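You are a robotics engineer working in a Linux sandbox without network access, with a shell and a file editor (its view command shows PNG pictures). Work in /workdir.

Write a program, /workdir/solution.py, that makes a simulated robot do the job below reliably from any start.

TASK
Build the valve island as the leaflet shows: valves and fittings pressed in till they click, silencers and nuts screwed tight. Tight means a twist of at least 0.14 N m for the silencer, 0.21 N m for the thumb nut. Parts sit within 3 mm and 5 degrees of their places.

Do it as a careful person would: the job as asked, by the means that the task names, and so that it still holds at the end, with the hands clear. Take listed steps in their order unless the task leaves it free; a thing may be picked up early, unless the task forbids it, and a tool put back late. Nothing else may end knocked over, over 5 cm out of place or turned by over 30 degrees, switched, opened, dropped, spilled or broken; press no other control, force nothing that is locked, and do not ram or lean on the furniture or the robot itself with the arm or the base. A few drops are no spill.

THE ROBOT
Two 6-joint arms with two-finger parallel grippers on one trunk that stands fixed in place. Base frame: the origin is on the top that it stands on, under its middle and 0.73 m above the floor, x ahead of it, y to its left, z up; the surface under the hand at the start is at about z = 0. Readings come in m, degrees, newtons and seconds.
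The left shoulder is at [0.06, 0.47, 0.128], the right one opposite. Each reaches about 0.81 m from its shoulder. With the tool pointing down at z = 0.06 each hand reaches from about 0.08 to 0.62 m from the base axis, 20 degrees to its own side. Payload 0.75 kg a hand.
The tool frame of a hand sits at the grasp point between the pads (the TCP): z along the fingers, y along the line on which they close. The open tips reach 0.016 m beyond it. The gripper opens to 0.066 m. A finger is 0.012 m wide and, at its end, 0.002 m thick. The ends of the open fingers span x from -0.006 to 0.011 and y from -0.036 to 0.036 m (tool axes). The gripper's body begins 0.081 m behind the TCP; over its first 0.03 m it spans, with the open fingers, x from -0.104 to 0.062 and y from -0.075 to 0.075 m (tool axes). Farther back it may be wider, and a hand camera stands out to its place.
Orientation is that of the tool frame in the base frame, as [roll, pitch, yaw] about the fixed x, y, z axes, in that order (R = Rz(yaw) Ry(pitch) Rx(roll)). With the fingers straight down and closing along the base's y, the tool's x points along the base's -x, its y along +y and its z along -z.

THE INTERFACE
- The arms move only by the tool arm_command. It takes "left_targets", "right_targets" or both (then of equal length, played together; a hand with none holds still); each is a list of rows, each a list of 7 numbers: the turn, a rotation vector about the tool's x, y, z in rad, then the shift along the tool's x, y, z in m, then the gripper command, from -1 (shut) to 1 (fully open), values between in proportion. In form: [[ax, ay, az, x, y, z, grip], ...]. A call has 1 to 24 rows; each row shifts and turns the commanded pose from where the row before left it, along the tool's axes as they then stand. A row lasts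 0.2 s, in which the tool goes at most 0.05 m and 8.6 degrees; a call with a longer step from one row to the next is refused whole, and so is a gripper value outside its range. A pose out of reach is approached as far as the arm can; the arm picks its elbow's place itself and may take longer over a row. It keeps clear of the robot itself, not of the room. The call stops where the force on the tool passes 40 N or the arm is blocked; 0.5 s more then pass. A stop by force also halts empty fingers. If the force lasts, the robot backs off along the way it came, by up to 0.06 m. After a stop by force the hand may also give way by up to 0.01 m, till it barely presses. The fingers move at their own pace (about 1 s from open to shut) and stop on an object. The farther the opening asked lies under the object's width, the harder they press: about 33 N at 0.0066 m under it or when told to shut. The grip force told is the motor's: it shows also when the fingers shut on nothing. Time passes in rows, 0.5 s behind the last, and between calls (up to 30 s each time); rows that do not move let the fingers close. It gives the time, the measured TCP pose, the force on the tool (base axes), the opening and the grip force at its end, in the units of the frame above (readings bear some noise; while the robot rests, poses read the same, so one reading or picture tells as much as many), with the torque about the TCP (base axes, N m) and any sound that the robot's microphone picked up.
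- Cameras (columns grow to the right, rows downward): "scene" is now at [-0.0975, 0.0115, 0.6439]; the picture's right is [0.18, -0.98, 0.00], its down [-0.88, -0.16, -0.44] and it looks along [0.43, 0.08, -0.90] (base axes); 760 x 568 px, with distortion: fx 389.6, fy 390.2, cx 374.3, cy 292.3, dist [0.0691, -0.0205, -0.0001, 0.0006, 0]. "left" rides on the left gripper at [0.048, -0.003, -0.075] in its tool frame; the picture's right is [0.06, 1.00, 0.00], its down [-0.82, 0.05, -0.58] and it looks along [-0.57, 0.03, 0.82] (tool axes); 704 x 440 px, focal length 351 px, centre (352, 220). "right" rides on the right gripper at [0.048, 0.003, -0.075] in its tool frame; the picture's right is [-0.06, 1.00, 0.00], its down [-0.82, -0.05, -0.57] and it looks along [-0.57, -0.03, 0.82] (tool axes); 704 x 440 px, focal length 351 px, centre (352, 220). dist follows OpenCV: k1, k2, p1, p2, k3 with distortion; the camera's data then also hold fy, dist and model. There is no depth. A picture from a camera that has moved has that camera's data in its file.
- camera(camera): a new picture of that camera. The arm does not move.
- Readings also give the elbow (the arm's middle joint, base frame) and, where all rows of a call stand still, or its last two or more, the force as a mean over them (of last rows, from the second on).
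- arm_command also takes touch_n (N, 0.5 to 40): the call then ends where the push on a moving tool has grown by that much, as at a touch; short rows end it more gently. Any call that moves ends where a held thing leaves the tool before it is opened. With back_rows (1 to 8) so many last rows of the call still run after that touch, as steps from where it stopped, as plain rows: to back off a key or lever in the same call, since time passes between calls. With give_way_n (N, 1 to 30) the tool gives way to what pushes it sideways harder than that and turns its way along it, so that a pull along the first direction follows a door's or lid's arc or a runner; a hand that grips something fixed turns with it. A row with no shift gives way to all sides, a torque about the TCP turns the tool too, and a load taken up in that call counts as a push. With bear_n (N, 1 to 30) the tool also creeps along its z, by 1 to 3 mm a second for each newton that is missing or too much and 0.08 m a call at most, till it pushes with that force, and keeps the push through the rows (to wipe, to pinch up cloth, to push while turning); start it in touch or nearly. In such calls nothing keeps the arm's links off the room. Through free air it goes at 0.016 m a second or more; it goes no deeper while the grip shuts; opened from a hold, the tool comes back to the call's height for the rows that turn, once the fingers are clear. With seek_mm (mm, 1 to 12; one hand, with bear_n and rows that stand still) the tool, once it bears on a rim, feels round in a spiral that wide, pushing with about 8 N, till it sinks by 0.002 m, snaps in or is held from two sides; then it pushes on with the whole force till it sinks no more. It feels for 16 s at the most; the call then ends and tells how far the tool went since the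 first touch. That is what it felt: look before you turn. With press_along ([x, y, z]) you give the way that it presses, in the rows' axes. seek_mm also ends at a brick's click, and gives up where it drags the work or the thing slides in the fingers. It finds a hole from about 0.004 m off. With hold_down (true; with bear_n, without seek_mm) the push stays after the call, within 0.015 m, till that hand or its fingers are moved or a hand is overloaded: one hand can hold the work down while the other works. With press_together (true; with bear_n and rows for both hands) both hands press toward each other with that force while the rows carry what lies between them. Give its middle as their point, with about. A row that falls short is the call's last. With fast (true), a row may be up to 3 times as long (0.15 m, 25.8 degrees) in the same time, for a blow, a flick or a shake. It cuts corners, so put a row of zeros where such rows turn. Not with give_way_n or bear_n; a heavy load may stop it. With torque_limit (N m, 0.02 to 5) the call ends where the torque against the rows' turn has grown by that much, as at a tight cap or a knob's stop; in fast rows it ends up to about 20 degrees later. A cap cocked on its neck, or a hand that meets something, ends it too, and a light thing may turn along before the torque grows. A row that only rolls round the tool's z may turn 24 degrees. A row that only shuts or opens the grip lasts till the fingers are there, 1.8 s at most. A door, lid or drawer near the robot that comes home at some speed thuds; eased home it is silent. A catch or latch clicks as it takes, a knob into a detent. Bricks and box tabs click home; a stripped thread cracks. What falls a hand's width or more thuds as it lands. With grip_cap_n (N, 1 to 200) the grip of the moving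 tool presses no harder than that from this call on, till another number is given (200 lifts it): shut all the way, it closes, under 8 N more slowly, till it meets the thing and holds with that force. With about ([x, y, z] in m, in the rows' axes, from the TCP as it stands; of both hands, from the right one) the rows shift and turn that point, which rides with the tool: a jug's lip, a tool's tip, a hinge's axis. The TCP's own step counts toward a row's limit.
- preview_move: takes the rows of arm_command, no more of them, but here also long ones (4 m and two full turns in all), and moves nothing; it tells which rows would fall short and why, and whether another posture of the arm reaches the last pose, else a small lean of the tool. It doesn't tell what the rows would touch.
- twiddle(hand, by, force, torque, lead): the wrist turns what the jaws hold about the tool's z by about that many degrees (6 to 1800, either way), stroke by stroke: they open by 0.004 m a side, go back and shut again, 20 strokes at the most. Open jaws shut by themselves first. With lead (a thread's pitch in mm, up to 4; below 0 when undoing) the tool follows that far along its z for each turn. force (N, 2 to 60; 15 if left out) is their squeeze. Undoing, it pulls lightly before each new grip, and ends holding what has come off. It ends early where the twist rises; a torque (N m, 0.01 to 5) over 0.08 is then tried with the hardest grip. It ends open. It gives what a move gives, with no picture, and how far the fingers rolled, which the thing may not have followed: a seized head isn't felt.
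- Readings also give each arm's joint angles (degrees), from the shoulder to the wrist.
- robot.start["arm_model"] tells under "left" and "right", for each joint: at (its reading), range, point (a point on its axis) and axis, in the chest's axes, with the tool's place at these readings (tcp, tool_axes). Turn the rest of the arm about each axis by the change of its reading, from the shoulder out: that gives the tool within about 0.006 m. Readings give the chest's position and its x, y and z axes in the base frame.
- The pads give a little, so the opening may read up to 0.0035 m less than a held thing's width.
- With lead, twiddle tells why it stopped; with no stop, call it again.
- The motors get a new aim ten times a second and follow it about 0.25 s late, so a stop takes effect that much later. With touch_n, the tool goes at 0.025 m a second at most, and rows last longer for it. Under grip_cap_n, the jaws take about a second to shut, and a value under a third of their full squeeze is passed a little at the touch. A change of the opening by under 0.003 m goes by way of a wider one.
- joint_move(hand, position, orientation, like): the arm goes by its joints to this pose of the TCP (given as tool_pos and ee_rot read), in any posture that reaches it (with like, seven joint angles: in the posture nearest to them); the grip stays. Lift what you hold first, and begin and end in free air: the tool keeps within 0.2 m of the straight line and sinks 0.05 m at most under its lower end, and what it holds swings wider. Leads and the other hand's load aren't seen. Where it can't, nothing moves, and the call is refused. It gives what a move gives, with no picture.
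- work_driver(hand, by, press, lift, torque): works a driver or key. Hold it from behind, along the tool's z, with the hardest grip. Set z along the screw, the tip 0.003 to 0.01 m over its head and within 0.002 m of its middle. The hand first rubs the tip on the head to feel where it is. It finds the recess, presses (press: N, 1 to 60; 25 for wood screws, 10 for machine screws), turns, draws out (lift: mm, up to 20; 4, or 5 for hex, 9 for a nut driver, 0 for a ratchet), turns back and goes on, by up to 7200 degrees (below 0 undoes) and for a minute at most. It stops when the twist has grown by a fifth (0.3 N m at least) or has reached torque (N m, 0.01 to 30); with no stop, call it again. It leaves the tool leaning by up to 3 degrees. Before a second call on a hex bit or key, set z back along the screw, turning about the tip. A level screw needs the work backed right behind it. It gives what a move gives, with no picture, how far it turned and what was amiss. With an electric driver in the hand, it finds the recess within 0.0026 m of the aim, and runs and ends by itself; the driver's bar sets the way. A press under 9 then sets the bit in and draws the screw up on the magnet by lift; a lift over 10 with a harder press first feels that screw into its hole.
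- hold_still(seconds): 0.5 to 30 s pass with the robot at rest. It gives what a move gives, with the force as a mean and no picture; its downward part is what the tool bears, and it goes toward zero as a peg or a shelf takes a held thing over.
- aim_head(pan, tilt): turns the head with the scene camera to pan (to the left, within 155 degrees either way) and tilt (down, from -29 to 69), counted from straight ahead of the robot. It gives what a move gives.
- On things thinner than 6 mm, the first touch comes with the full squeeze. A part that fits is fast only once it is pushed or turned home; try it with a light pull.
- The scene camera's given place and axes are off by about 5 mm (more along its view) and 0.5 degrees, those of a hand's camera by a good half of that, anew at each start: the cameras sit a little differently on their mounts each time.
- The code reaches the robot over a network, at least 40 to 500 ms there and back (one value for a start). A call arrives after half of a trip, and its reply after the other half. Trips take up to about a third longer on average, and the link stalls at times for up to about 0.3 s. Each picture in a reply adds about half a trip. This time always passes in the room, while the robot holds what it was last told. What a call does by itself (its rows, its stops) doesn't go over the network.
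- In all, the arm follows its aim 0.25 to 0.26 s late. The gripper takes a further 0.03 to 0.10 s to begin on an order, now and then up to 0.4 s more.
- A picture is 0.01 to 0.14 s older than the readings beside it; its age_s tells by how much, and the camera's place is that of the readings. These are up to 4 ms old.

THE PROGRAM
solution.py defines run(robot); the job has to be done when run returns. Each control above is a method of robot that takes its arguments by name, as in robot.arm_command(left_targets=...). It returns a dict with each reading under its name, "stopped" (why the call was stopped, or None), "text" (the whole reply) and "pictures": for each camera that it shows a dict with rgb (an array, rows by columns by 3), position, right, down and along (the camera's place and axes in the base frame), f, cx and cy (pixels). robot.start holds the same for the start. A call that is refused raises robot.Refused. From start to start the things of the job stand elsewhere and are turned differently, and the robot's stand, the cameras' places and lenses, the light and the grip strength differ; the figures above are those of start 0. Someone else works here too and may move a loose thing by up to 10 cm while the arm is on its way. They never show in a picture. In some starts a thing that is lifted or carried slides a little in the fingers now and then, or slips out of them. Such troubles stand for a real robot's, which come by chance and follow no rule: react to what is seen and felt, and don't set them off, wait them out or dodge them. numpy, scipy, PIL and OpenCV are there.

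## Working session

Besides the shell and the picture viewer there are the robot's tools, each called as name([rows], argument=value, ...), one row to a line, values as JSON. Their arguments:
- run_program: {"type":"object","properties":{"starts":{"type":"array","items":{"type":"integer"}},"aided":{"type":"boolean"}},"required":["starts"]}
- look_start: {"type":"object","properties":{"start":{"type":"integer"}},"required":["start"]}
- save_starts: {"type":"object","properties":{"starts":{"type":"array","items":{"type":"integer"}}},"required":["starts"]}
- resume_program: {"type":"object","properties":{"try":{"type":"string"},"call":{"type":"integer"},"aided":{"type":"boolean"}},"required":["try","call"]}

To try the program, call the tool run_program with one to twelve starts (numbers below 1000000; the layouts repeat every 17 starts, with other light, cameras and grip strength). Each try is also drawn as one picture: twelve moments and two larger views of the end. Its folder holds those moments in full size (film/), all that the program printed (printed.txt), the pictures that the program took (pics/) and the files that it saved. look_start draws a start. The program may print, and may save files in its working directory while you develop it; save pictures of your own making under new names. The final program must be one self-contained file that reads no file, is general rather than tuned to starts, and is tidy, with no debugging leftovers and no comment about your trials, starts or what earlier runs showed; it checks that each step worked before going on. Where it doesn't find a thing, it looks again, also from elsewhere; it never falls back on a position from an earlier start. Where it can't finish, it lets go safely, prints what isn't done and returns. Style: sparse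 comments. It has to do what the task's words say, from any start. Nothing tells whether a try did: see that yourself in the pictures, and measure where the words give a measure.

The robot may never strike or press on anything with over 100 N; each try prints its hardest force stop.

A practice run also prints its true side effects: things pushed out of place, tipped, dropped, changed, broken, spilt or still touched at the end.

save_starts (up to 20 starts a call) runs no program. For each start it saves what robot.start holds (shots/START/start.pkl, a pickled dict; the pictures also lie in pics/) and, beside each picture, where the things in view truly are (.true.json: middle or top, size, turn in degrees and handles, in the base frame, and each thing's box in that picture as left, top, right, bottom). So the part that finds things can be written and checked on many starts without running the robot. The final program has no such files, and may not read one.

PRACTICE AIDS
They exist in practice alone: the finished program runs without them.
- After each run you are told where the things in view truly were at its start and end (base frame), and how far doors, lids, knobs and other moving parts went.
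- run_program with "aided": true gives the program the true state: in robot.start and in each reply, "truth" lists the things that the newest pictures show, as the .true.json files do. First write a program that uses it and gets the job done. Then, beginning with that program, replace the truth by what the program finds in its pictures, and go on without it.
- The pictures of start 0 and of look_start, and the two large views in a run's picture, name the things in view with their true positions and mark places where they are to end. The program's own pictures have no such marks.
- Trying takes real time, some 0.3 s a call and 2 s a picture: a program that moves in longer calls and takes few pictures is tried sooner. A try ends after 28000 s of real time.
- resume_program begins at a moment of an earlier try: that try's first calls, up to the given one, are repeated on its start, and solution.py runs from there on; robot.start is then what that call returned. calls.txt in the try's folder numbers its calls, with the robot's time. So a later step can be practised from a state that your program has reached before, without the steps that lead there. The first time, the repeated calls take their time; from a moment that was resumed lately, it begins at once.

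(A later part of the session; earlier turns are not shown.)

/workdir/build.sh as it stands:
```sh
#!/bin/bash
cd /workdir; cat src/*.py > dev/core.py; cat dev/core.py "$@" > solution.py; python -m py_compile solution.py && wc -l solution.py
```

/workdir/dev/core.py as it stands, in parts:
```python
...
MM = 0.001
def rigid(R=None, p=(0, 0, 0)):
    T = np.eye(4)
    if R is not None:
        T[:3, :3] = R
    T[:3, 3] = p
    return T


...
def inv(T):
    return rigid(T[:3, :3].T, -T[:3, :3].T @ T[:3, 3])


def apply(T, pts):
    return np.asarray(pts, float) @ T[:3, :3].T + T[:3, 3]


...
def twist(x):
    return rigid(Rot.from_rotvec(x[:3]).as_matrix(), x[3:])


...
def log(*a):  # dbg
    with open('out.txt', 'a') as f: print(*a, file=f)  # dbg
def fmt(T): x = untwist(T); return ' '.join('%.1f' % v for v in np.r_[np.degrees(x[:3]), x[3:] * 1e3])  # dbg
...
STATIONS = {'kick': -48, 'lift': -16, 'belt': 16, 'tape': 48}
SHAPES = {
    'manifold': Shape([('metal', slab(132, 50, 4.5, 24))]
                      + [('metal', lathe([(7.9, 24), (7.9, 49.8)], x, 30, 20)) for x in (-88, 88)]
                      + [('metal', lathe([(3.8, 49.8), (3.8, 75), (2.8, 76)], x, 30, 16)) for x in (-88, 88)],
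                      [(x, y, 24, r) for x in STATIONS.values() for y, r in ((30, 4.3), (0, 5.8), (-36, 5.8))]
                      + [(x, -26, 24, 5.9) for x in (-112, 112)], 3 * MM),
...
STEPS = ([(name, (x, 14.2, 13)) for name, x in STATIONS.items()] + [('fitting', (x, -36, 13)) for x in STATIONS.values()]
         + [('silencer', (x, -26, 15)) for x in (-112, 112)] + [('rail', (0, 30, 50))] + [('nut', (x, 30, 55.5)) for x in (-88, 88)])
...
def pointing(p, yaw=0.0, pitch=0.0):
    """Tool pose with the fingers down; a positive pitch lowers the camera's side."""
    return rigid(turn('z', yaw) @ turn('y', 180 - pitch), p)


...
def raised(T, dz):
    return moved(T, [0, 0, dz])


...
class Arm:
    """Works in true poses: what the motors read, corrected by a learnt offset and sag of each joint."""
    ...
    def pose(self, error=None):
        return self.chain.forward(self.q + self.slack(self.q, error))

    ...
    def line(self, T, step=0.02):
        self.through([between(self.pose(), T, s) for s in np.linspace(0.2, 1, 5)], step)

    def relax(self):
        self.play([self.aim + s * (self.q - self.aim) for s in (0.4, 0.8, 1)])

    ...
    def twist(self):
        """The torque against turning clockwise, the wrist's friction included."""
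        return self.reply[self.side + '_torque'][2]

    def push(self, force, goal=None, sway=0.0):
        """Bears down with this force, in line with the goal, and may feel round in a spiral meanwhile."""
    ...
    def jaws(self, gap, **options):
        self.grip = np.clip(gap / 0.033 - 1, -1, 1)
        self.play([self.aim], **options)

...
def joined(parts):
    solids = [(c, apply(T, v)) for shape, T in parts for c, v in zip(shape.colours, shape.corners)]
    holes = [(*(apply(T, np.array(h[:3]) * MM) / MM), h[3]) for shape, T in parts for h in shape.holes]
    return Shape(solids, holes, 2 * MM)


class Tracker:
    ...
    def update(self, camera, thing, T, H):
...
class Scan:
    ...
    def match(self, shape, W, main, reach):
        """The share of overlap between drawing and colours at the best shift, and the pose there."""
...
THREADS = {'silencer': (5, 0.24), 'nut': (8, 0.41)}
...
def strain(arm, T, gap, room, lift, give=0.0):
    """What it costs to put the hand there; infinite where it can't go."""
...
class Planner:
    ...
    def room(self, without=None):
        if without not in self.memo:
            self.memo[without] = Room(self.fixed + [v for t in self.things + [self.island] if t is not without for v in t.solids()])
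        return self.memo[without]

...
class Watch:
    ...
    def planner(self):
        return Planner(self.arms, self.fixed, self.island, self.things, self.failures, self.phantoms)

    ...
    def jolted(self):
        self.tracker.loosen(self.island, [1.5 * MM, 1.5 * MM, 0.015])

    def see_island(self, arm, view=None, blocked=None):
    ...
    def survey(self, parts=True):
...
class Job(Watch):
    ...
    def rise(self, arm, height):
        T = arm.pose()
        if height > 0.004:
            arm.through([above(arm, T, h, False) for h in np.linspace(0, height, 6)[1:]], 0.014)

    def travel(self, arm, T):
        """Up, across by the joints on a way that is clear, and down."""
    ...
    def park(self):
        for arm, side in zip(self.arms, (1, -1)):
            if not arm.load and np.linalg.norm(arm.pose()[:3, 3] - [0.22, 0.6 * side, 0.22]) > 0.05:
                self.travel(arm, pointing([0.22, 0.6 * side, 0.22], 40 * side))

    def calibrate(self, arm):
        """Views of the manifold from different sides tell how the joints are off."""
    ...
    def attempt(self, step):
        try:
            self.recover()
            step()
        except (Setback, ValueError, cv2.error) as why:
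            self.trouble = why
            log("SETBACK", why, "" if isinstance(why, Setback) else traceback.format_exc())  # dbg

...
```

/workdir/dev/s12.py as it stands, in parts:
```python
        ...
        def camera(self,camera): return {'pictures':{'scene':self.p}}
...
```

```bash
cd /workdir && awk '$2>1255 && $2<1285' runs/024_start81/calls.txt | head -12; cat > dev/nut.py <<'E'


LAST = {}


def truths(arm, names):
    r = arm.robot.camera(camera='scene')
    return ' | '.join('%s z%.0f %s y%.0f t%d' % (t['name'][:5], t['centre'][2] * 1e3, [round(v * 1e3) for v in t['foot_top_z']], t['yaw'], t['tilt']) for t in r['truth'] if any(n in t['name'] for n in names) and t['centre'][2] > .028)


def nut_yaw(arm, seat):
    r = arm.robot.camera(camera=arm.side)
    c = [t for t in r['truth'] if 'nut' in t['name']]
    t = min(c, key=lambda t: np.linalg.norm(np.array(t['centre'][:2]) - seat[:2, 3]))
    rail = [t for t in r['truth'] if 'rail' in t['name']]
    man = [t for t in r['truth'] if 'manifold' in t['name']]
    return t['yaw'] - (man[0]['yaw'] if man else 0), t['centre'][2], t['foot_top_z'], rail and rail[0]['foot_top_z']


_wind = Arm.wind


def wind(self, pivot, degrees, lead=0.0):
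    _wind(self, pivot, degrees, lead)
    part = self.load
    if part is not None and part.kind == 'nut' and degrees > 0:
        y, z, ft, rail = nut_yaw(self, rigid(None, pivot))
        y0, tot = LAST.get(part, (y + degrees, 0))
        tot += (y0 - y + 90) % 360 - 90
        LAST[part] = y, tot
        log('    N cmd %d true %d yaw %d tw %.2f z %.0f' % (part.turned + degrees, tot, y % 360, self.twist() - np.mean(self.drag), z * 1e3), ft, rail)


Arm.wind = wind


def resumed(robot, n):
    job = Job(robot)
    for kind, seat in STEPS[:n]:
        job.todo.remove((kind, seat))
        job.built.append((SHAPES[kind], rigid(None, np.array(seat) * MM)))
    job.park()
    job.survey(False)
    job.island.shape = joined(job.built)
    return job


def run(robot):
    job = resumed(robot, 10)
    arm = job.arms[0]
    log('T', truths(arm, ['valve', 'rail', 'nut', 'silencer', 'fitting']))
    if HARD:
        job.calibrate(arm); arm.jaws(0)
        for x in STATIONS.values():
            T = min((pointing(apply(job.island.T, [x * MM, 0.022, 0.0498]), yaw, 0) @ rigid(None, [-0.002, 0, -0.016]) for yaw in range(0, 360, 30)), key=lambda T: strain(arm, raised(T, .012), 0.0, job.planner().room(), 0.03, 0.002))
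            job.travel(arm, raised(T, .04)); job.see_island(arm); arm.line(raised(T, .003), .005)
            for f in (3, 3, 10, 20, 28, 33):
                arm.push(f, T); log(' f', f, fmt(inv(T) @ arm.pose()), arm.force, arm.reply['text'][-80:] if 'snap' in arm.reply['text'] else '')
            arm.relax(); job.rise(arm, .03); job.jolted()
        log('T', truths(arm, ['valve']))
    while job.todo:
        job.attempt(job.advance)
        log('T', truths(arm, ['valve', 'rail', 'nut']))
    job.park()


HARD = False
E
./build.sh dev/nut.py
```

```text
707 1255.4 s arm_command
708 1255.5 s camera
709 1257.2 s arm_command
710 1257.3 s camera
711 1259.4 s arm_command
712 1260.4 s arm_command
713 1262.2 s arm_command
714 1262.2 s camera
715 1264.3 s arm_command
716 1268.2 s arm_command
717 1271.9 s arm_command
718 1272.0 s camera
1863 solution.py
```

```bash
cd /workdir && python - <<'E'
s=open('dev/nut.py').read()
s=s.replace("    job.park()\n    job.survey(False)\n    job.island.shape = joined(job.built)\n","    SHAPES['manifold'] = joined(job.built)\n    job.park()\n    job.survey(False)\n")
open('dev/nut.py','w').write(s)
E
./build.sh dev/nut.py
```

```text
1863 solution.py
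```

resume_program(try="024_start81", call=717, aided=true)

```text
start 81: the program crashed; ended at 1272 s after 0 calls; force stops 0; side effects: none; picture: runs/025_start81/film.png
truly, at the start (base frame, m): manifold middle [0.258, -0.054, 0.038], turned -86.0 degrees; clamp rail middle [0.223, 0.328, 0.015], turned 84.0 degrees; kick valve middle [0.181, 0.17, 0.03], turned -97.0 degrees; lift valve middle [0.461, 0.172, 0.03], turned 56.0 degrees; belt valve middle [0.42, 0.27, 0.03], turned -7.0 degrees; tape valve middle [0.426, -0.033, 0.03], turned 34.0 degrees; tube fitting middle [0.407, -0.218, 0.016], turned 102.0 degrees; tube fitting middle [0.44, -0.153, 0.016], turned 71.0 degrees; tube fitting middle [0.176, -0.324, 0.016], turned -173.0 degrees; tube fitting middle [0.155, -0.264, 0.016], turned 130.0 degrees; silencer middle [0.123, -0.308, 0.026], turned 95.0 degrees; silencer middle [0.274, -0.333, 0.026], turned 17.0 degrees; thumb nut middle [0.157, -0.031, 0.014], turned -4.0 degrees; thumb nut middle [0.431, -0.421, 0.014], turned -26.0 degrees; valve rack middle [0.34, 0.23, 0.01], turned -90.0 degrees; leaflet middle [0.616, -0.101, 0.133], turned -95.0 degrees
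truly, at the end (base frame, m): manifold middle [0.249, -0.06, 0.038], turned -84.0 degrees; clamp rail middle [0.223, 0.328, 0.015], turned 84.0 degrees; kick valve middle [0.257, -0.011, 0.043], turned -84.0 degrees; lift valve middle [0.261, -0.042, 0.043], turned -84.0 degrees; belt valve middle [0.264, -0.074, 0.043], turned -84.0 degrees; tape valve middle [0.268, -0.106, 0.043], turned -84.0 degrees; tube fitting middle [0.211, -0.048, 0.029], turned -100.0 degrees; tube fitting middle [0.218, -0.111, 0.029], turned -142.0 degrees; tube fitting middle [0.208, -0.016, 0.029], turned -33.0 degrees; tube fitting middle [0.215, -0.079, 0.029], turned -94.0 degrees; silencer middle [0.211, 0.049, 0.041], turned 56.0 degrees; silencer middle [0.235, -0.174, 0.041], turned -144.0 degrees; thumb nut middle [0.157, -0.031, 0.014], turned -4.0 degrees; thumb nut middle [0.431, -0.421, 0.014], turned -26.0 degrees; fittings rack middle [0.34, -0.34, 0.01], turned -90.0 degrees; safety goggles middle [0.6, -0.6, 0.037], turned -78.0 degrees
Traceback (most recent call last):
  File "solution.py", line 1845, in run
    job = resumed(robot, 10)
  File "solution.py", line 1834, in resumed
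    job = Job(robot)
  File "solution.py", line 1389, in __init__
    super().__init__(robot)
    ~~~~~~~~~~~~~~~~^^^^^^^
  File "solution.py", line 1215, in __init__
    self.arms = [Arm(robot, side) for side in ('left', 'right')]
                 ~~~^^^^^^^^^^^^^
  File "solution.py", line 442, in __init__
    self.mount = inv(self.chain.forward(self.q)) @ View(robot.start['pictures'][side]).read
                                                        ~~~~~~~~~~~~~~~~~~~~~~~^^^^^^
KeyError: 'left'
```

```bash
cd /workdir && python - <<'E'
s=open('dev/nut.py').read()
s=s.replace("def resumed(robot, n):\n","def resumed(robot, n):\n    robot.start.update({k: v for k, v in robot.hold_still(seconds=1).items() if k != 'pictures'})\n    robot.start['pictures'] = {c: robot.camera(camera=c)['pictures'][c] for c in ('left', 'right', 'scene')}\n")
open('dev/nut.py','w').write(s)
E
./build.sh dev/nut.py
```

```text
1865 solution.py
```

resume_program(try="024_start81", call=717, aided=true)

```text
start 81: the program ran to its end; ended at 1921 s after 516 calls; force stops 0; side effects: none; picture: runs/026_start81/film.png
truly, at the start (base frame, m): manifold middle [0.258, -0.054, 0.038], turned -86.0 degrees; clamp rail middle [0.223, 0.328, 0.015], turned 84.0 degrees; kick valve middle [0.181, 0.17, 0.03], turned -97.0 degrees; lift valve middle [0.461, 0.172, 0.03], turned 56.0 degrees; belt valve middle [0.42, 0.27, 0.03], turned -7.0 degrees; tape valve middle [0.426, -0.033, 0.03], turned 34.0 degrees; tube fitting middle [0.407, -0.218, 0.016], turned 102.0 degrees; tube fitting middle [0.44, -0.153, 0.016], turned 71.0 degrees; tube fitting middle [0.176, -0.324, 0.016], turned -173.0 degrees; tube fitting middle [0.155, -0.264, 0.016], turned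 130.0 degrees; silencer middle [0.123, -0.308, 0.026], turned 95.0 degrees; silencer middle [0.274, -0.333, 0.026], turned 17.0 degrees; thumb nut middle [0.157, -0.031, 0.014], turned -4.0 degrees; thumb nut middle [0.431, -0.421, 0.014], turned -26.0 degrees; valve rack middle [0.34, 0.23, 0.01], turned -90.0 degrees; leaflet middle [0.616, -0.101, 0.133], turned -95.0 degrees
truly, at the end (base frame, m): manifold middle [0.244, -0.062, 0.038], turned -86.0 degrees; clamp rail middle [0.276, -0.061, 0.065], turned -86.0 degrees; kick valve middle [0.254, -0.013, 0.043], turned -86.0 degrees; lift valve middle [0.257, -0.045, 0.043], turned -86.0 degrees; belt valve middle [0.259, -0.077, 0.042], turned -86.0 degrees; tape valve middle [0.261, -0.109, 0.042], turned -86.0 degrees; tube fitting middle [0.207, -0.048, 0.029], turned -102.0 degrees; tube fitting middle [0.211, -0.112, 0.029], turned -144.0 degrees; tube fitting middle [0.205, -0.016, 0.029], turned -35.0 degrees; tube fitting middle [0.209, -0.08, 0.029], turned -97.0 degrees; silencer middle [0.211, 0.048, 0.041], turned 54.0 degrees; silencer middle [0.225, -0.175, 0.041], turned -146.0 degrees; thumb nut middle [0.269, 0.028, 0.069], turned 26.0 degrees; thumb nut middle [0.28, -0.148, 0.069], turned 18.0 degrees; fittings rack middle [0.34, -0.34, 0.01], turned -90.0 degrees; safety goggles middle [0.6, -0.6, 0.037], turned -78.0 degrees
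```

```bash
cd /workdir; grep -E "^T |    N |DONE|SETBACK|rests" runs/026_start81/out.txt | awk '!/    N / || $3>1900 || $3<200' | sed -e 's/    N //' | cut -c1-330
```

```text
T kick  z43 [13, 72] y-84 t0 | lift  z43 [13, 72] y-84 t0 | belt  z43 [13, 73] y-84 t1 | tape  z43 [14, 73] y-84 t0 | tube  z29 [13, 44] y-100 t0 | tube  z29 [13, 44] y-142 t0 | tube  z29 [13, 44] y-33 t1 | tube  z29 [13, 44] y-94 t0 | silen z41 [15, 66] y56 t0 | silen z41 [15, 66] y-144 t0
SETBACK the arm was stopped: stopped in row 1 (left hand): the held thing left the tool; the commanded pose is now the measured one 
T kick  z43 [13, 72] y-84 t0 | lift  z43 [13, 72] y-84 t0 | belt  z43 [13, 73] y-84 t1 | tape  z43 [14, 73] y-84 t0
  rests 0.1 -0.3 -0.1 -0.0 0.3 1.1 [-1.   3.4  4. ]
DONE rail (0, 30, 50) real 113 sim 1403.9
T clamp z66 [50, 81] y-84 t0 | kick  z43 [13, 72] y-84 t0 | lift  z43 [13, 72] y-84 t0 | belt  z43 [13, 73] y-84 t0 | tape  z43 [14, 73] y-84 t0
  rests 0.1 -0.2 -0.0 0.6 0.1 5.7 [-2.2 -1.9  3.6]
cmd 92 true 92 yaw 153 tw 0.00 z 77 [0.063, 0.09] [0.05, 0.081]
cmd 184 true 184 yaw 61 tw 0.04 z 76 [0.063, 0.09] [0.05, 0.081]
cmd 1984 true 1979 yaw 66 tw 0.02 z 70 [0.057, 0.084] [0.051, 0.081]
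cmd 2054 true 2050 yaw 355 tw 0.06 z 70 [0.056, 0.083] [0.05, 0.082]
cmd 2069 true 2065 yaw 340 tw 0.06 z 70 [0.056, 0.083] [0.05, 0.082]
cmd 2084 true 2080 yaw 325 tw 0.10 z 70 [0.056, 0.083] [0.05, 0.082]
cmd 2099 true 2095 yaw 310 tw 0.09 z 70 [0.056, 0.083] [0.05, 0.082]
cmd 2114 true 2109 yaw 296 tw 0.05 z 70 [0.056, 0.083] [0.05, 0.082]
cmd 2129 true 2125 yaw 280 tw 0.10 z 70 [0.056, 0.083] [0.05, 0.083]
cmd 2134 true 2130 yaw 275 tw 0.06 z 70 [0.056, 0.083] [0.05, 0.083]
cmd 2149 true 2145 yaw 260 tw 0.07 z 70 [0.056, 0.083] [0.05, 0.083]
cmd 2164 true 2159 yaw 246 tw 0.01 z 70 [0.056, 0.083] [0.05, 0.083]
cmd 2179 true 2175 yaw 230 tw 0.03 z 70 [0.056, 0.083] [0.05, 0.083]
cmd 2194 true 2190 yaw 215 tw 0.00 z 69 [0.056, 0.083] [0.05, 0.083]
cmd 2209 true 2203 yaw 202 tw 0.07 z 69 [0.056, 0.083] [0.049, 0.083]
cmd 2224 true 2218 yaw 187 tw 0.02 z 69 [0.056, 0.083] [0.049, 0.083]
cmd 2239 true 2233 yaw 172 tw 0.15 z 69 [0.056, 0.083] [0.049, 0.083]
cmd 2244 true 2238 yaw 167 tw 0.12 z 69 [0.056, 0.083] [0.049, 0.083]
cmd 2249 true 2243 yaw 162 tw 0.12 z 69 [0.056, 0.083] [0.049, 0.082]
cmd 2254 true 2248 yaw 157 tw 0.12 z 69 [0.056, 0.083] [0.05, 0.082]
cmd 2259 true 2253 yaw 152 tw 0.10 z 69 [0.056, 0.083] [0.05, 0.082]
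cmd 2264 true 2258 yaw 147 tw 0.17 z 69 [0.056, 0.083] [0.05, 0.082]
cmd 2269 true 2263 yaw 142 tw 0.12 z 69 [0.056, 0.083] [0.05, 0.082]
cmd 2274 true 2268 yaw 137 tw 0.13 z 69 [0.056, 0.083] [0.05, 0.082]
cmd 2279 true 2272 yaw 133 tw 0.22 z 69 [0.056, 0.083] [0.05, 0.082]
cmd 2284 true 2275 yaw 130 tw 0.14 z 69 [0.056, 0.083] [0.05, 0.081]
cmd 2289 true 2277 yaw 128 tw 0.28 z 69 [0.056, 0.083] [0.05, 0.081]
cmd 2294 true 2280 yaw 125 tw 0.11 z 69 [0.056, 0.083] [0.05, 0.081]
cmd 2299 true 2284 yaw 121 tw 0.32 z 69 [0.056, 0.083] [0.05, 0.081]
cmd 2304 true 2288 yaw 117 tw 0.35 z 69 [0.056, 0.083] [0.05, 0.081]
cmd 2309 true 2293 yaw 112 tw 0.40 z 69 [0.056, 0.083] [0.05, 0.081]
cmd 2314 true 2297 yaw 108 tw 0.39 z 69 [0.056, 0.083] [0.05, 0.081]
cmd 2319 true 2300 yaw 105 tw 0.48 z 69 [0.056, 0.083] [0.05, 0.081]
DONE nut (88, 30, 55.5) real 452 sim 1668.7
T clamp z65 [50, 81] y-86 t0 | kick  z43 [13, 72] y-86 t0 | lift  z43 [13, 72] y-86 t0 | belt  z43 [13, 73] y-86 t0 | tape  z43 [13, 72] y-86 t0 | thumb z69 [56, 83] y18 t0
  rests 0.1 -0.2 0.0 1.3 -1.5 5.7 [ 2.4 -3.3  7.9]
cmd 92 true 92 yaw 84 tw 0.03 z 77 [0.063, 0.09] [0.05, 0.081]
cmd 184 true 185 yaw 351 tw 0.03 z 76 [0.063, 0.09] [0.05, 0.081]
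cmd 1984 true 1977 yaw 359 tw 0.04 z 70 [0.057, 0.084] [0.05, 0.081]
cmd 2054 true 2048 yaw 288 tw 0.04 z 70 [0.056, 0.083] [0.05, 0.081]
cmd 2069 true 2062 yaw 274 tw 0.04 z 70 [0.056, 0.083] [0.05, 0.08]
cmd 2084 true 2078 yaw 258 tw 0.11 z 70 [0.056, 0.083] [0.05, 0.08]
cmd 2089 true 2082 yaw 254 tw 0.11 z 70 [0.056, 0.083] [0.05, 0.08]
cmd 2094 true 2088 yaw 248 tw 0.13 z 70 [0.056, 0.083] [0.05, 0.08]
cmd 2099 true 2093 yaw 243 tw 0.14 z 70 [0.056, 0.083] [0.05, 0.08]
cmd 2114 true 2107 yaw 229 tw 0.12 z 70 [0.056, 0.083] [0.05, 0.08]
cmd 2119 true 2112 yaw 224 tw 0.12 z 70 [0.056, 0.083] [0.05, 0.08]
cmd 2124 true 2117 yaw 219 tw 0.12 z 70 [0.056, 0.083] [0.05, 0.08]
cmd 2129 true 2122 yaw 214 tw 0.14 z 70 [0.056, 0.083] [0.05, 0.08]
cmd 2134 true 2126 yaw 210 tw 0.13 z 70 [0.056, 0.083] [0.05, 0.08]
cmd 2139 true 2131 yaw 205 tw 0.19 z 70 [0.056, 0.083] [0.05, 0.08]
cmd 2144 true 2136 yaw 200 tw 0.17 z 70 [0.056, 0.083] [0.05, 0.08]
cmd 2149 true 2141 yaw 195 tw 0.17 z 70 [0.056, 0.083] [0.05, 0.08]
cmd 2154 true 2146 yaw 190 tw 0.18 z 70 [0.056, 0.083] [0.05, 0.08]
cmd 2159 true 2151 yaw 185 tw 0.15 z 70 [0.056, 0.083] [0.05, 0.08]
cmd 2164 true 2156 yaw 180 tw 0.22 z 70 [0.056, 0.083] [0.05, 0.08]
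cmd 2169 true 2161 yaw 175 tw 0.17 z 70 [0.056, 0.083] [0.05, 0.08]
cmd 2174 true 2165 yaw 171 tw 0.23 z 70 [0.056, 0.083] [0.05, 0.08]
cmd 2179 true 2170 yaw 166 tw 0.22 z 70 [0.056, 0.083] [0.05, 0.08]
cmd 2184 true 2175 yaw 161 tw 0.24 z 70 [0.056, 0.083] [0.05, 0.08]
cmd 2189 true 2180 yaw 156 tw 0.27 z 70 [0.056, 0.083] [0.05, 0.08]
cmd 2194 true 2185 yaw 151 tw 0.29 z 70 [0.056, 0.083] [0.05, 0.08]
cmd 2199 true 2189 yaw 147 tw 0.25 z 69 [0.056, 0.083] [0.05, 0.08]
cmd 2204 true 2194 yaw 142 tw 0.28 z 69 [0.056, 0.083] [0.05, 0.08]
cmd 2209 true 2199 yaw 137 tw 0.30 z 69 [0.056, 0.083] [0.05, 0.08]
cmd 2214 true 2203 yaw 133 tw 0.31 z 69 [0.056, 0.083] [0.05, 0.08]
cmd 2219 true 2208 yaw 128 tw 0.39 z 69 [0.056, 0.083] [0.05, 0.08]
cmd 2234 true 2221 yaw 115 tw 0.42 z 69 [0.056, 0.083] [0.05, 0.08]
cmd 2239 true 2224 yaw 112 tw 0.41 z 69 [0.056, 0.083] [0.05, 0.08]
DONE nut (-88, 30, 55.5) real 811 sim 1914.1
T clamp z65 [50, 80] y-86 t0 | kick  z43 [13, 72] y-86 t0 | lift  z43 [13, 72] y-86 t0 | belt  z42 [13, 72] y-86 t0 | tape  z42 [13, 72] y-86 t0 | thumb z69 [56, 83] y26 t0 | thumb z69 [56, 83] y18 t0
```

```bash
cd /workdir && python - <<'E'
s=open('dev/nut.py').read()
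s=s.replace("HARD = False","HARD = True\nNORAIL = True")
s=s.replace("    while job.todo:\n","    if NORAIL:\n        job.todo = [STEPS[-1]]; THREADS['nut'] = (8, .6)\n    for _ in range(3 if NORAIL else 9):\n        if not job.todo: break\n")
s=s.replace("""if 'snap' in arm.reply['text'] else '')""","""if 'snap' in arm.reply['text'] else '', truths(arm, ['valve']))""")
open('dev/nut.py','w').write(s)
E
./build.sh dev/nut.py
```

```text
1869 solution.py
```

resume_program(try="024_start81", call=717, aided=true)

```text
start 81: the program crashed; ended at 1361 s after 55 calls; force stops 1, the hardest at 40 N; side effects: none; picture: runs/027_start81/film.png
truly, at the start (base frame, m): manifold middle [0.258, -0.054, 0.038], turned -86.0 degrees; clamp rail middle [0.223, 0.328, 0.015], turned 84.0 degrees; kick valve middle [0.181, 0.17, 0.03], turned -97.0 degrees; lift valve middle [0.461, 0.172, 0.03], turned 56.0 degrees; belt valve middle [0.42, 0.27, 0.03], turned -7.0 degrees; tape valve middle [0.426, -0.033, 0.03], turned 34.0 degrees; tube fitting middle [0.407, -0.218, 0.016], turned 102.0 degrees; tube fitting middle [0.44, -0.153, 0.016], turned 71.0 degrees; tube fitting middle [0.176, -0.324, 0.016], turned -173.0 degrees; tube fitting middle [0.155, -0.264, 0.016], turned 130.0 degrees; silencer middle [0.123, -0.308, 0.026], turned 95.0 degrees; silencer middle [0.274, -0.333, 0.026], turned 17.0 degrees; thumb nut middle [0.157, -0.031, 0.014], turned -4.0 degrees; thumb nut middle [0.431, -0.421, 0.014], turned -26.0 degrees; valve rack middle [0.34, 0.23, 0.01], turned -90.0 degrees; leaflet middle [0.616, -0.101, 0.133], turned -95.0 degrees
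truly, at the end (base frame, m): manifold middle [0.249, -0.06, 0.038], turned -84.0 degrees; clamp rail middle [0.223, 0.328, 0.015], turned 84.0 degrees; kick valve middle [0.257, -0.011, 0.043], turned -84.0 degrees; lift valve middle [0.261, -0.042, 0.043], turned -84.0 degrees; belt valve middle [0.264, -0.074, 0.043], turned -84.0 degrees; tape valve middle [0.268, -0.106, 0.043], turned -84.0 degrees; tube fitting middle [0.211, -0.048, 0.029], turned -100.0 degrees; tube fitting middle [0.218, -0.111, 0.029], turned -142.0 degrees; tube fitting middle [0.208, -0.016, 0.029], turned -33.0 degrees; tube fitting middle [0.215, -0.079, 0.029], turned -94.0 degrees; silencer middle [0.211, 0.049, 0.041], turned 56.0 degrees; silencer middle [0.235, -0.174, 0.041], turned -144.0 degrees; thumb nut middle [0.157, -0.031, 0.014], turned -4.0 degrees; thumb nut middle [0.431, -0.421, 0.014], turned -26.0 degrees; fittings rack middle [0.34, -0.34, 0.01], turned -90.0 degrees; valve rack middle [0.34, 0.23, 0.01], turned -90.0 degrees
Traceback (most recent call last):
  File "solution.py", line 1854, in run
    job.travel(arm, raised(T, .04)); job.see_island(arm); arm.line(raised(T, .003), .005)
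    ~~~~~~~~~~^^^^^^^^^^^^^^^^^^^^^
  File "solution.py", line 1420, in travel
    arm.line(T)
    ~~~~~~~~^^^
  File "solution.py", line 576, in line
    self.through([between(self.pose(), T, s) for s in np.linspace(0.2, 1, 5)], step)
    ~~~~~~~~~~~~^^^^^^^^^^^^^^^^^^^^^^^^^^^^^^^^^^^^^^^^^^^^^^^^^^^^^^^^^^^^^^^^^^^^
  File "solution.py", line 572, in through
    if not self.follow(self.joints(poses), step):
                       ~~~~~~~~~~~^^^^^^^
  File "solution.py", line 565, in joints
    raise Setback('a pose is out of reach')
<run_path>.Setback: a pose is out of reach
```

```bash
cd /workdir; grep -E "^T |^ f |    N |DONE|SETBACK|rests" runs/027_start81/out.txt | awk '!/    N / || $3>2150 || $3<200' | sed -e 's/    N //' -e 's/ y-8[0-9]//g' | cut -c1-230 | head -120
```

```text
T kick  z43 [13, 72] t0 | lift  z43 [13, 72] t0 | belt  z43 [13, 73] t1 | tape  z43 [14, 73] t0 | tube  z29 [13, 44] y-100 t0 | tube  z29 [13, 44] y-142 t0 | tube  z29 [13, 44] y-33 t1 | tube  z29 [13, 44] y-94 t0 | silen z41 [15,
 f 3 0.0 0.3 0.2 1.7 -0.7 -1.5 [-0.8 -0.3  1.3]  kick  z43 [13, 72] t0 | lift  z43 [13, 72] t0 | belt  z43 [13, 73] t1 | tape  z43 [14, 73] t0
 f 3 0.0 0.2 0.1 1.7 -0.2 -0.4 [ 1.7 -2.6 11.2]  kick  z43 [13, 72] t0 | lift  z43 [13, 72] t0 | belt  z43 [13, 73] t1 | tape  z43 [14, 73] t0
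 f 10 0.0 0.3 0.2 1.8 -0.4 -0.2 [-2.1  5.6 14.8]  kick  z43 [13, 72] t0 | lift  z43 [13, 72] t0 | belt  z43 [13, 73] t1 | tape  z43 [14, 73] t0
 f 20 0.0 0.3 0.2 1.8 -0.4 -0.2 [-4.   5.9 24.4]  kick  z43 [13, 72] t0 | lift  z43 [13, 72] t0 | belt  z43 [13, 73] t1 | tape  z43 [14, 73] t0
 f 28 -0.1 0.4 0.2 1.7 -0.5 -0.1 [-2.3  4.7 30.4]  kick  z43 [13, 72] t0 | lift  z43 [13, 72] t0 | belt  z43 [13, 73] t1 | tape  z43 [14, 73] t0
 f 33 -0.2 0.1 -0.1 1.9 2.3 -0.3 [ 1.5 -3.4 -0.7]  kick  z43 [13, 72] t0 | lift  z43 [13, 72] t0 | belt  z43 [13, 73] t1 | tape  z43 [14, 73] t0
 f 3 -0.1 -0.0 0.1 -0.5 -0.9 -1.2 [ 3.8 -7.4  7.5]  kick  z43 [13, 72] t0 | lift  z43 [13, 72] t0 | belt  z43 [13, 73] t1 | tape  z43 [14, 73] t0
 f 3 0.0 0.2 0.1 -0.5 -0.9 -1.1 [ 2.6 -5.2  9.9]  kick  z43 [13, 72] t0 | lift  z43 [13, 72] t0 | belt  z43 [13, 73] t1 | tape  z43 [14, 73] t0
 f 10 0.0 0.1 0.2 -0.5 -0.7 -1.0 [-1.2  5.5 11.9]  kick  z43 [13, 72] t0 | lift  z43 [13, 72] t0 | belt  z43 [13, 73] t1 | tape  z43 [14, 73] t0
 f 20 0.2 -0.0 -0.0 -0.4 -0.6 -0.9 [-1.3  5.4 20.5]  kick  z43 [13, 72] t0 | lift  z43 [13, 72] t0 | belt  z43 [13, 73] t1 | tape  z43 [14, 73] t0
 f 28 0.2 -0.0 -0.0 -0.4 -0.5 -0.8 [ 3.  -6.4 33.7]  kick  z43 [13, 72] t0 | lift  z43 [13, 72] t0 | belt  z43 [13, 73] t1 | tape  z43 [14, 73] t0
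 f 33 0.2 -0.0 -0.0 -0.3 -0.5 -0.8 [ 0.7 -1.6 36.3]  kick  z43 [13, 72] t0 | lift  z43 [13, 72] t0 | belt  z43 [13, 73] t1 | tape  z43 [14, 73] t0
```

```bash
cd /workdir && sed -i 's/^HARD = True/HARD = False/' dev/nut.py && ./build.sh dev/nut.py
```

```text
1869 solution.py
```

resume_program(try="024_start81", call=717, aided=true)

```text
start 81: the program ran to its end; ended at 1617 s after 392 calls; force stops 0; side effects: none; picture: runs/028_start81/film.png
truly, at the start (base frame, m): manifold middle [0.258, -0.054, 0.038], turned -86.0 degrees; clamp rail middle [0.223, 0.328, 0.015], turned 84.0 degrees; kick valve middle [0.181, 0.17, 0.03], turned -97.0 degrees; lift valve middle [0.461, 0.172, 0.03], turned 56.0 degrees; belt valve middle [0.42, 0.27, 0.03], turned -7.0 degrees; tape valve middle [0.426, -0.033, 0.03], turned 34.0 degrees; tube fitting middle [0.407, -0.218, 0.016], turned 102.0 degrees; tube fitting middle [0.44, -0.153, 0.016], turned 71.0 degrees; tube fitting middle [0.176, -0.324, 0.016], turned -173.0 degrees; tube fitting middle [0.155, -0.264, 0.016], turned 130.0 degrees; silencer middle [0.123, -0.308, 0.026], turned 95.0 degrees; silencer middle [0.274, -0.333, 0.026], turned 17.0 degrees; thumb nut middle [0.157, -0.031, 0.014], turned -4.0 degrees; thumb nut middle [0.431, -0.421, 0.014], turned -26.0 degrees; valve rack middle [0.34, 0.23, 0.01], turned -90.0 degrees; leaflet middle [0.616, -0.101, 0.133], turned -95.0 degrees
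truly, at the end (base frame, m): manifold middle [0.242, -0.067, 0.038], turned -89.0 degrees; clamp rail middle [0.223, 0.328, 0.015], turned 84.0 degrees; kick valve middle [0.255, -0.019, 0.043], turned -89.0 degrees; lift valve middle [0.256, -0.05, 0.043], turned -89.0 degrees; belt valve middle [0.256, -0.082, 0.043], turned -89.0 degrees; tape valve middle [0.257, -0.114, 0.043], turned -89.0 degrees; tube fitting middle [0.206, -0.051, 0.029], turned -105.0 degrees; tube fitting middle [0.207, -0.115, 0.029], turned -147.0 degrees; tube fitting middle [0.205, -0.019, 0.029], turned -38.0 degrees; tube fitting middle [0.207, -0.083, 0.029], turned -99.0 degrees; silencer middle [0.214, 0.045, 0.041], turned 51.0 degrees; silencer middle [0.218, -0.179, 0.041], turned -149.0 degrees; thumb nut middle [0.157, -0.031, 0.014], turned -4.0 degrees; thumb nut middle [0.275, -0.154, 0.07], turned 148.0 degrees; fittings rack middle [0.34, -0.34, 0.01], turned -90.0 degrees; safety goggles middle [0.6, -0.6, 0.037], turned -78.0 degrees
```

```bash
cd /workdir; grep -E "^ f |    N |DONE|SETBACK|rests" runs/028_start81/out.txt | awk '!/    N / || $3>2150 || $3<200' | sed -e 's/    N //' -e 's/ y-8[0-9]//g' | cut -c1-100 | head -90
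```

```text
  rests 0.1 -0.0 -0.1 -0.4 -0.2 5.4 [ 2.1  1.6 -0.6]
cmd 92 true 92 yaw 146 tw 0.03 z 77 [0.063, 0.09] [0.0, 0.03]
cmd 184 true 184 yaw 54 tw 0.04 z 76 [0.063, 0.09] [0.0, 0.03]
cmd 2159 true 2145 yaw 253 tw 0.17 z 70 [0.056, 0.083] [0.0, 0.03]
cmd 2164 true 2150 yaw 248 tw 0.25 z 70 [0.056, 0.083] [0.0, 0.03]
cmd 2169 true 2155 yaw 243 tw 0.34 z 70 [0.056, 0.083] [0.0, 0.03]
cmd 2174 true 2159 yaw 239 tw 0.33 z 70 [0.056, 0.083] [0.0, 0.03]
cmd 2179 true 2161 yaw 237 tw 0.42 z 70 [0.056, 0.083] [0.0, 0.03]
cmd 2184 true 2161 yaw 237 tw 0.27 z 70 [0.056, 0.083] [0.0, 0.03]
cmd 2189 true 2161 yaw 237 tw 0.21 z 70 [0.056, 0.083] [0.0, 0.03]
cmd 2194 true 2161 yaw 237 tw 0.39 z 70 [0.056, 0.083] [0.0, 0.03]
cmd 2199 true 2161 yaw 237 tw 0.49 z 70 [0.056, 0.083] [0.0, 0.03]
cmd 2204 true 2161 yaw 237 tw 0.32 z 70 [0.056, 0.083] [0.0, 0.03]
cmd 2209 true 2161 yaw 237 tw 0.30 z 70 [0.056, 0.083] [0.0, 0.03]
cmd 2214 true 2161 yaw 237 tw 0.23 z 70 [0.056, 0.083] [0.0, 0.03]
cmd 2219 true 2161 yaw 237 tw 0.33 z 70 [0.056, 0.083] [0.0, 0.03]
cmd 2224 true 2161 yaw 237 tw 0.39 z 70 [0.056, 0.083] [0.0, 0.03]
cmd 2229 true 2161 yaw 237 tw 0.29 z 70 [0.056, 0.083] [0.0, 0.03]
cmd 2234 true 2161 yaw 237 tw 0.20 z 70 [0.056, 0.083] [0.0, 0.03]
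cmd 2239 true 2161 yaw 237 tw 0.38 z 70 [0.056, 0.083] [0.0, 0.03]
cmd 2244 true 2161 yaw 237 tw 0.41 z 70 [0.056, 0.083] [0.0, 0.03]
cmd 2249 true 2161 yaw 237 tw 0.31 z 70 [0.056, 0.083] [0.0, 0.03]
cmd 2254 true 2161 yaw 237 tw 0.23 z 70 [0.056, 0.083] [0.0, 0.03]
cmd 2259 true 2161 yaw 237 tw 0.23 z 70 [0.056, 0.083] [0.0, 0.03]
cmd 2264 true 2161 yaw 237 tw 0.33 z 70 [0.056, 0.083] [0.0, 0.03]
cmd 2269 true 2161 yaw 237 tw 0.41 z 70 [0.056, 0.083] [0.0, 0.03]
cmd 2274 true 2161 yaw 237 tw 0.24 z 70 [0.056, 0.083] [0.0, 0.03]
cmd 2279 true 2161 yaw 237 tw 0.26 z 70 [0.056, 0.083] [0.0, 0.03]
cmd 2284 true 2161 yaw 237 tw 0.44 z 70 [0.056, 0.083] [0.0, 0.03]
cmd 2299 true 2161 yaw 237 tw 0.37 z 70 [0.056, 0.083] [0.0, 0.03]
cmd 2304 true 2161 yaw 237 tw 0.27 z 70 [0.056, 0.083] [0.0, 0.03]
cmd 2309 true 2161 yaw 237 tw 0.30 z 70 [0.056, 0.083] [0.0, 0.03]
cmd 2314 true 2161 yaw 237 tw 0.39 z 70 [0.056, 0.083] [0.0, 0.03]
cmd 2319 true 2161 yaw 237 tw 0.47 z 70 [0.056, 0.083] [0.0, 0.03]
cmd 2324 true 2161 yaw 237 tw 0.35 z 70 [0.056, 0.083] [0.0, 0.03]
cmd 2329 true 2161 yaw 237 tw 0.34 z 70 [0.056, 0.083] [0.0, 0.03]
cmd 2334 true 2161 yaw 237 tw 0.23 z 70 [0.056, 0.083] [0.0, 0.03]
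cmd 2339 true 2161 yaw 237 tw 0.39 z 70 [0.056, 0.083] [0.0, 0.03]
cmd 2344 true 2161 yaw 237 tw 0.48 z 70 [0.056, 0.083] [0.0, 0.03]
cmd 2359 true 2161 yaw 237 tw 0.41 z 70 [0.056, 0.083] [0.0, 0.03]
cmd 2364 true 2161 yaw 237 tw 0.24 z 70 [0.056, 0.083] [0.0, 0.03]
cmd 2369 true 2161 yaw 237 tw 0.28 z 70 [0.056, 0.083] [0.0, 0.03]
cmd 2374 true 2161 yaw 237 tw 0.38 z 70 [0.056, 0.083] [0.0, 0.03]
cmd 2379 true 2161 yaw 237 tw 0.47 z 70 [0.056, 0.083] [0.0, 0.03]
cmd 2384 true 2161 yaw 237 tw 0.37 z 70 [0.056, 0.083] [0.0, 0.03]
cmd 2389 true 2161 yaw 237 tw 0.27 z 70 [0.056, 0.083] [0.0, 0.03]
cmd 2394 true 2161 yaw 237 tw 0.28 z 70 [0.056, 0.083] [0.0, 0.03]
cmd 2399 true 2161 yaw 237 tw 0.44 z 70 [0.056, 0.083] [0.0, 0.03]
cmd 2404 true 2161 yaw 237 tw 0.45 z 70 [0.056, 0.083] [0.0, 0.03]
cmd 2409 true 2160 yaw 238 tw 0.36 z 70 [0.056, 0.083] [0.0, 0.03]
cmd 2424 true 2160 yaw 238 tw 0.31 z 70 [0.056, 0.083] [0.0, 0.03]
cmd 2429 true 2160 yaw 238 tw 0.28 z 70 [0.056, 0.083] [0.0, 0.03]
cmd 2434 true 2160 yaw 238 tw 0.42 z 70 [0.056, 0.083] [0.0, 0.03]
cmd 2439 true 2160 yaw 238 tw 0.39 z 70 [0.056, 0.083] [0.0, 0.03]
cmd 2444 true 2160 yaw 238 tw 0.31 z 70 [0.056, 0.083] [0.0, 0.03]
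cmd 2449 true 2160 yaw 238 tw 0.21 z 70 [0.056, 0.083] [0.0, 0.03]
cmd 2454 true 2160 yaw 238 tw 0.22 z 70 [0.056, 0.083] [0.0, 0.03]
cmd 2459 true 2160 yaw 238 tw 0.34 z 70 [0.056, 0.083] [0.0, 0.03]
cmd 2464 true 2160 yaw 238 tw 0.38 z 70 [0.056, 0.083] [0.0, 0.03]
cmd 2469 true 2160 yaw 238 tw 0.29 z 70 [0.056, 0.083] [0.0, 0.03]
cmd 2474 true 2160 yaw 238 tw 0.25 z 70 [0.056, 0.083] [0.0, 0.03]
cmd 2479 true 2160 yaw 238 tw 0.44 z 70 [0.056, 0.083] [0.0, 0.03]
cmd 2484 true 2160 yaw 238 tw 0.45 z 70 [0.056, 0.083] [0.0, 0.03]
cmd 2489 true 2160 yaw 238 tw 0.42 z 70 [0.056, 0.083] [0.0, 0.03]
cmd 2494 true 2160 yaw 238 tw 0.28 z 70 [0.056, 0.083] [0.0, 0.03]
cmd 2499 true 2160 yaw 238 tw 0.28 z 70 [0.056, 0.083] [0.0, 0.03]
cmd 2504 true 2160 yaw 238 tw 0.39 z 70 [0.056, 0.083] [0.0, 0.03]
cmd 2509 true 2160 yaw 238 tw 0.43 z 70 [0.056, 0.083] [0.0, 0.03]
cmd 2524 true 2160 yaw 238 tw 0.42 z 70 [0.056, 0.083] [0.0, 0.03]
cmd 2529 true 2160 yaw 238 tw 0.22 z 70 [0.056, 0.083] [0.0, 0.03]
cmd 2534 true 2160 yaw 238 tw 0.27 z 70 [0.056, 0.083] [0.0, 0.03]
cmd 2539 true 2160 yaw 238 tw 0.43 z 70 [0.056, 0.083] [0.0, 0.03]
cmd 2544 true 2160 yaw 238 tw 0.45 z 70 [0.056, 0.083] [0.0, 0.03]
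cmd 2549 true 2160 yaw 238 tw 0.36 z 70 [0.056, 0.083] [0.0, 0.03]
cmd 2554 true 2160 yaw 238 tw 0.20 z 70 [0.056, 0.083] [0.0, 0.03]
cmd 2559 true 2160 yaw 238 tw 0.27 z 70 [0.056, 0.083] [0.0, 0.03]
cmd 2564 true 2160 yaw 238 tw 0.40 z 70 [0.056, 0.083] [0.0, 0.03]
cmd 2569 true 2161 yaw 237 tw 0.45 z 70 [0.056, 0.083] [0.0, 0.03]
cmd 2574 true 2161 yaw 237 tw 0.30 z 70 [0.056, 0.083] [0.0, 0.03]
cmd 2579 true 2161 yaw 237 tw 0.25 z 70 [0.056, 0.083] [0.0, 0.03]
cmd 2584 true 2161 yaw 237 tw 0.40 z 70 [0.056, 0.083] [0.0, 0.03]
DONE nut (88, 30, 55.5) real 504 sim 1608.2
```

```bash
cd /workdir && python - <<'E'
import re,numpy as np
for run in ('026','028'):
    segs=[[]]
    for l in open(f'runs/{run}_start81/out.txt'):
        m=re.match(r'\s+N cmd (\d+) true (-?\d+) yaw (\d+) tw (\S+) z (\d+) \[(\S+), (\S+)\] (.*)',l)
        if m: segs[-1].append((int(m[1]),int(m[2]),float(m[4]),int(m[5]),round(float(m[6])*1e3),round(float(m[7])*1e3),m[8]))
        if 'DONE nut' in l: segs.append([])
    for s in segs:
        if not s: continue
        print(run,len(s))
        for c,t,tw,z,f,top,rail in s:
            if c<2170:
                lo=max(z-.5,f+13.5-.5,top-13.5-.5); hi=min(z+.5,f+13.5+.5,top-13.5+.5)
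                print('  %d %d tw%.2f z0 in %.2f..%.2f'%(c,t,tw,lo+t*1.25/360,hi+t*1.25/360),rail if c>1700 else '')
E
```

```text
026 56
  92 92 tw0.00 z0 in 76.82..77.32 
  184 184 tw0.04 z0 in 76.64..77.14 
  276 276 tw0.04 z0 in 76.96..77.46 
  300 299 tw0.07 z0 in 77.04..77.04 
  392 392 tw-0.01 z0 in 76.86..77.36 
  484 484 tw0.05 z0 in 76.68..77.18 
  576 576 tw0.04 z0 in 77.00..77.50 
  600 600 tw0.03 z0 in 76.58..77.08 
  692 693 tw-0.01 z0 in 76.91..77.41 
  784 784 tw0.02 z0 in 76.72..77.22 
  876 876 tw0.00 z0 in 77.04..77.54 
  900 901 tw0.03 z0 in 76.63..77.13 
  992 991 tw-0.01 z0 in 76.94..77.44 
  1084 1082 tw0.01 z0 in 76.76..77.26 
  1176 1174 tw0.01 z0 in 77.08..77.08 
  1200 1199 tw0.02 z0 in 76.66..77.16 
  1292 1290 tw0.02 z0 in 76.98..77.48 
  1384 1382 tw0.01 z0 in 76.80..77.30 
  1476 1474 tw-0.00 z0 in 76.62..77.12 
  1500 1498 tw0.03 z0 in 76.70..77.20 
  1592 1589 tw0.02 z0 in 77.02..77.52 
  1684 1681 tw0.03 z0 in 76.84..77.34 
  1776 1773 tw0.03 z0 in 76.66..77.16 [0.05, 0.081]
  1800 1797 tw0.06 z0 in 76.74..77.24 [0.05, 0.081]
  1892 1888 tw-0.01 z0 in 77.06..77.56 [0.05, 0.081]
  1984 1979 tw0.02 z0 in 76.87..77.37 [0.051, 0.081]
  2054 2050 tw0.06 z0 in 76.62..77.12 [0.05, 0.082]
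  2069 2065 tw0.06 z0 in 76.67..77.17 [0.05, 0.082]
  2084 2080 tw0.10 z0 in 76.72..77.22 [0.05, 0.082]
  2099 2095 tw0.09 z0 in 76.77..77.27 [0.05, 0.082]
  2114 2109 tw0.05 z0 in 76.82..77.32 [0.05, 0.082]
  2129 2125 tw0.10 z0 in 76.88..77.38 [0.05, 0.083]
  2134 2130 tw0.06 z0 in 76.90..77.40 [0.05, 0.083]
  2149 2145 tw0.07 z0 in 76.95..77.45 [0.05, 0.083]
  2164 2159 tw0.01 z0 in 77.00..77.50 [0.05, 0.083]
026 56
  92 92 tw0.03 z0 in 76.82..77.32 
  184 185 tw0.03 z0 in 76.64..77.14 
  276 277 tw0.07 z0 in 76.96..77.46 
  300 301 tw0.04 z0 in 77.05..77.05 
  392 391 tw0.03 z0 in 76.86..77.36 
  484 483 tw0.01 z0 in 76.68..77.18 
  576 575 tw-0.03 z0 in 77.00..77.50 
  600 599 tw0.01 z0 in 77.08..77.08 
  692 691 tw0.03 z0 in 76.90..77.40 
  784 783 tw0.05 z0 in 76.72..77.22 
  876 875 tw0.01 z0 in 77.04..77.54 
  900 899 tw0.04 z0 in 76.62..77.12 
  992 990 tw0.01 z0 in 76.94..77.44 
  1084 1082 tw0.00 z0 in 76.76..77.26 
  1176 1174 tw0.03 z0 in 77.08..77.08 
  1200 1199 tw0.06 z0 in 76.66..77.16 
  1292 1289 tw0.00 z0 in 76.98..77.48 
  1384 1380 tw0.04 z0 in 76.79..77.29 
  1476 1472 tw0.03 z0 in 76.61..77.11 
  1500 1496 tw0.04 z0 in 76.69..77.19 
  1592 1586 tw0.03 z0 in 77.01..77.51 
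  1684 1678 tw0.03 z0 in 76.83..77.33 
  1776 1770 tw0.05 z0 in 76.65..77.15 [0.05, 0.081]
  1800 1794 tw0.04 z0 in 76.73..77.23 [0.05, 0.081]
  1892 1885 tw0.04 z0 in 77.05..77.55 [0.05, 0.081]
  1984 1977 tw0.04 z0 in 76.86..77.36 [0.05, 0.081]
  2054 2048 tw0.04 z0 in 76.61..77.11 [0.05, 0.081]
  2069 2062 tw0.04 z0 in 76.66..77.16 [0.05, 0.08]
  2084 2078 tw0.11 z0 in 76.72..77.22 [0.05, 0.08]
  2089 2082 tw0.11 z0 in 76.73..77.23 [0.05, 0.08]
  2094 2088 tw0.13 z0 in 76.75..77.25 [0.05, 0.08]
  2099 2093 tw0.14 z0 in 76.77..77.27 [0.05, 0.08]
  2114 2107 tw0.12 z0 in 76.82..77.32 [0.05, 0.08]
  2119 2112 tw0.12 z0 in 76.83..77.33 [0.05, 0.08]
  2124 2117 tw0.12 z0 in 76.85..77.35 [0.05, 0.08]
  2129 2122 tw0.14 z0 in 76.87..77.37 [0.05, 0.08]
  2134 2126 tw0.13 z0 in 76.88..77.38 [0.05, 0.08]
  2139 2131 tw0.19 z0 in 76.90..77.40 [0.05, 0.08]
  2144 2136 tw0.17 z0 in 76.92..77.42 [0.05, 0.08]
  2149 2141 tw0.17 z0 in 76.93..77.43 [0.05, 0.08]
  2154 2146 tw0.18 z0 in 76.95..77.45 [0.05, 0.08]
  2159 2151 tw0.15 z0 in 76.97..77.47 [0.05, 0.08]
  2164 2156 tw0.22 z0 in 76.99..77.49 [0.05, 0.08]
  2169 2161 tw0.17 z0 in 77.00..77.50 [0.05, 0.08]
028 111
  92 92 tw0.03 z0 in 76.82..77.32 
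  184 184 tw0.04 z0 in 76.64..77.14 
  276 276 tw0.08 z0 in 76.96..77.46 
  285 285 tw0.06 z0 in 76.99..77.49 
  377 377 tw0.01 z0 in 76.81..77.31 
  469 468 tw0.01 z0 in 76.62..77.12 
  561 560 tw0.08 z0 in 76.94..77.44 
  585 584 tw0.01 z0 in 77.03..77.53 
  677 673 tw0.04 z0 in 76.84..77.34 
  769 766 tw0.00 z0 in 76.66..77.16 
  861 858 tw0.06 z0 in 76.98..77.48 
  885 882 tw0.02 z0 in 77.06..77.06 
  977 973 tw-0.02 z0 in 76.88..77.38 
  1069 1065 tw0.04 z0 in 76.70..77.20 
  1161 1157 tw-0.01 z0 in 77.02..77.52 
  1185 1181 tw0.01 z0 in 76.60..77.10 
  1277 1271 tw-0.03 z0 in 76.91..77.41 
  1369 1363 tw-0.02 z0 in 76.73..77.23 
  1461 1454 tw0.02 z0 in 77.05..77.55 
  1485 1478 tw0.02 z0 in 76.63..77.13 
  1577 1567 tw-0.00 z0 in 76.94..77.44 
  1669 1659 tw0.04 z0 in 76.76..77.26 
  1761 1751 tw0.04 z0 in 77.08..77.08 [0.0, 0.03]
  1785 1775 tw0.01 z0 in 76.66..77.16 [0.0, 0.03]
  1877 1865 tw0.06 z0 in 76.98..77.48 [0.0, 0.03]
  1969 1957 tw0.06 z0 in 76.80..77.30 [0.0, 0.03]
  2054 2042 tw0.05 z0 in 76.59..77.09 [0.0, 0.03]
  2069 2057 tw0.06 z0 in 76.64..77.14 [0.0, 0.03]
  2084 2072 tw0.07 z0 in 76.69..77.19 [0.0, 0.03]
  2099 2086 tw0.06 z0 in 76.74..77.24 [0.0, 0.03]
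  2114 2102 tw0.04 z0 in 76.80..77.30 [0.0, 0.03]
  2129 2117 tw0.06 z0 in 76.85..77.35 [0.0, 0.03]
  2144 2131 tw0.05 z0 in 76.90..77.40 [0.0, 0.03]
  2159 2145 tw0.17 z0 in 76.95..77.45 [0.0, 0.03]
  2164 2150 tw0.25 z0 in 76.97..77.47 [0.0, 0.03]
  2169 2155 tw0.34 z0 in 76.98..77.48 [0.0, 0.03]
```

```bash
cd /workdir && cat > dev/nut2.py <<'E'


def run(robot):
    job = Job(robot)
    job.todo = STEPS[-3:]
    arm = job.arms[0]
    THREADS['nut'] = (7.8, .45)
    for _ in range(9):
        if not job.todo: break
        job.attempt(job.advance)
        log('T', truths(arm, ['rail', 'nut']))
    job.park()
E
./build.sh dev/nut.py dev/nut2.py
```

```text
1881 solution.py
```

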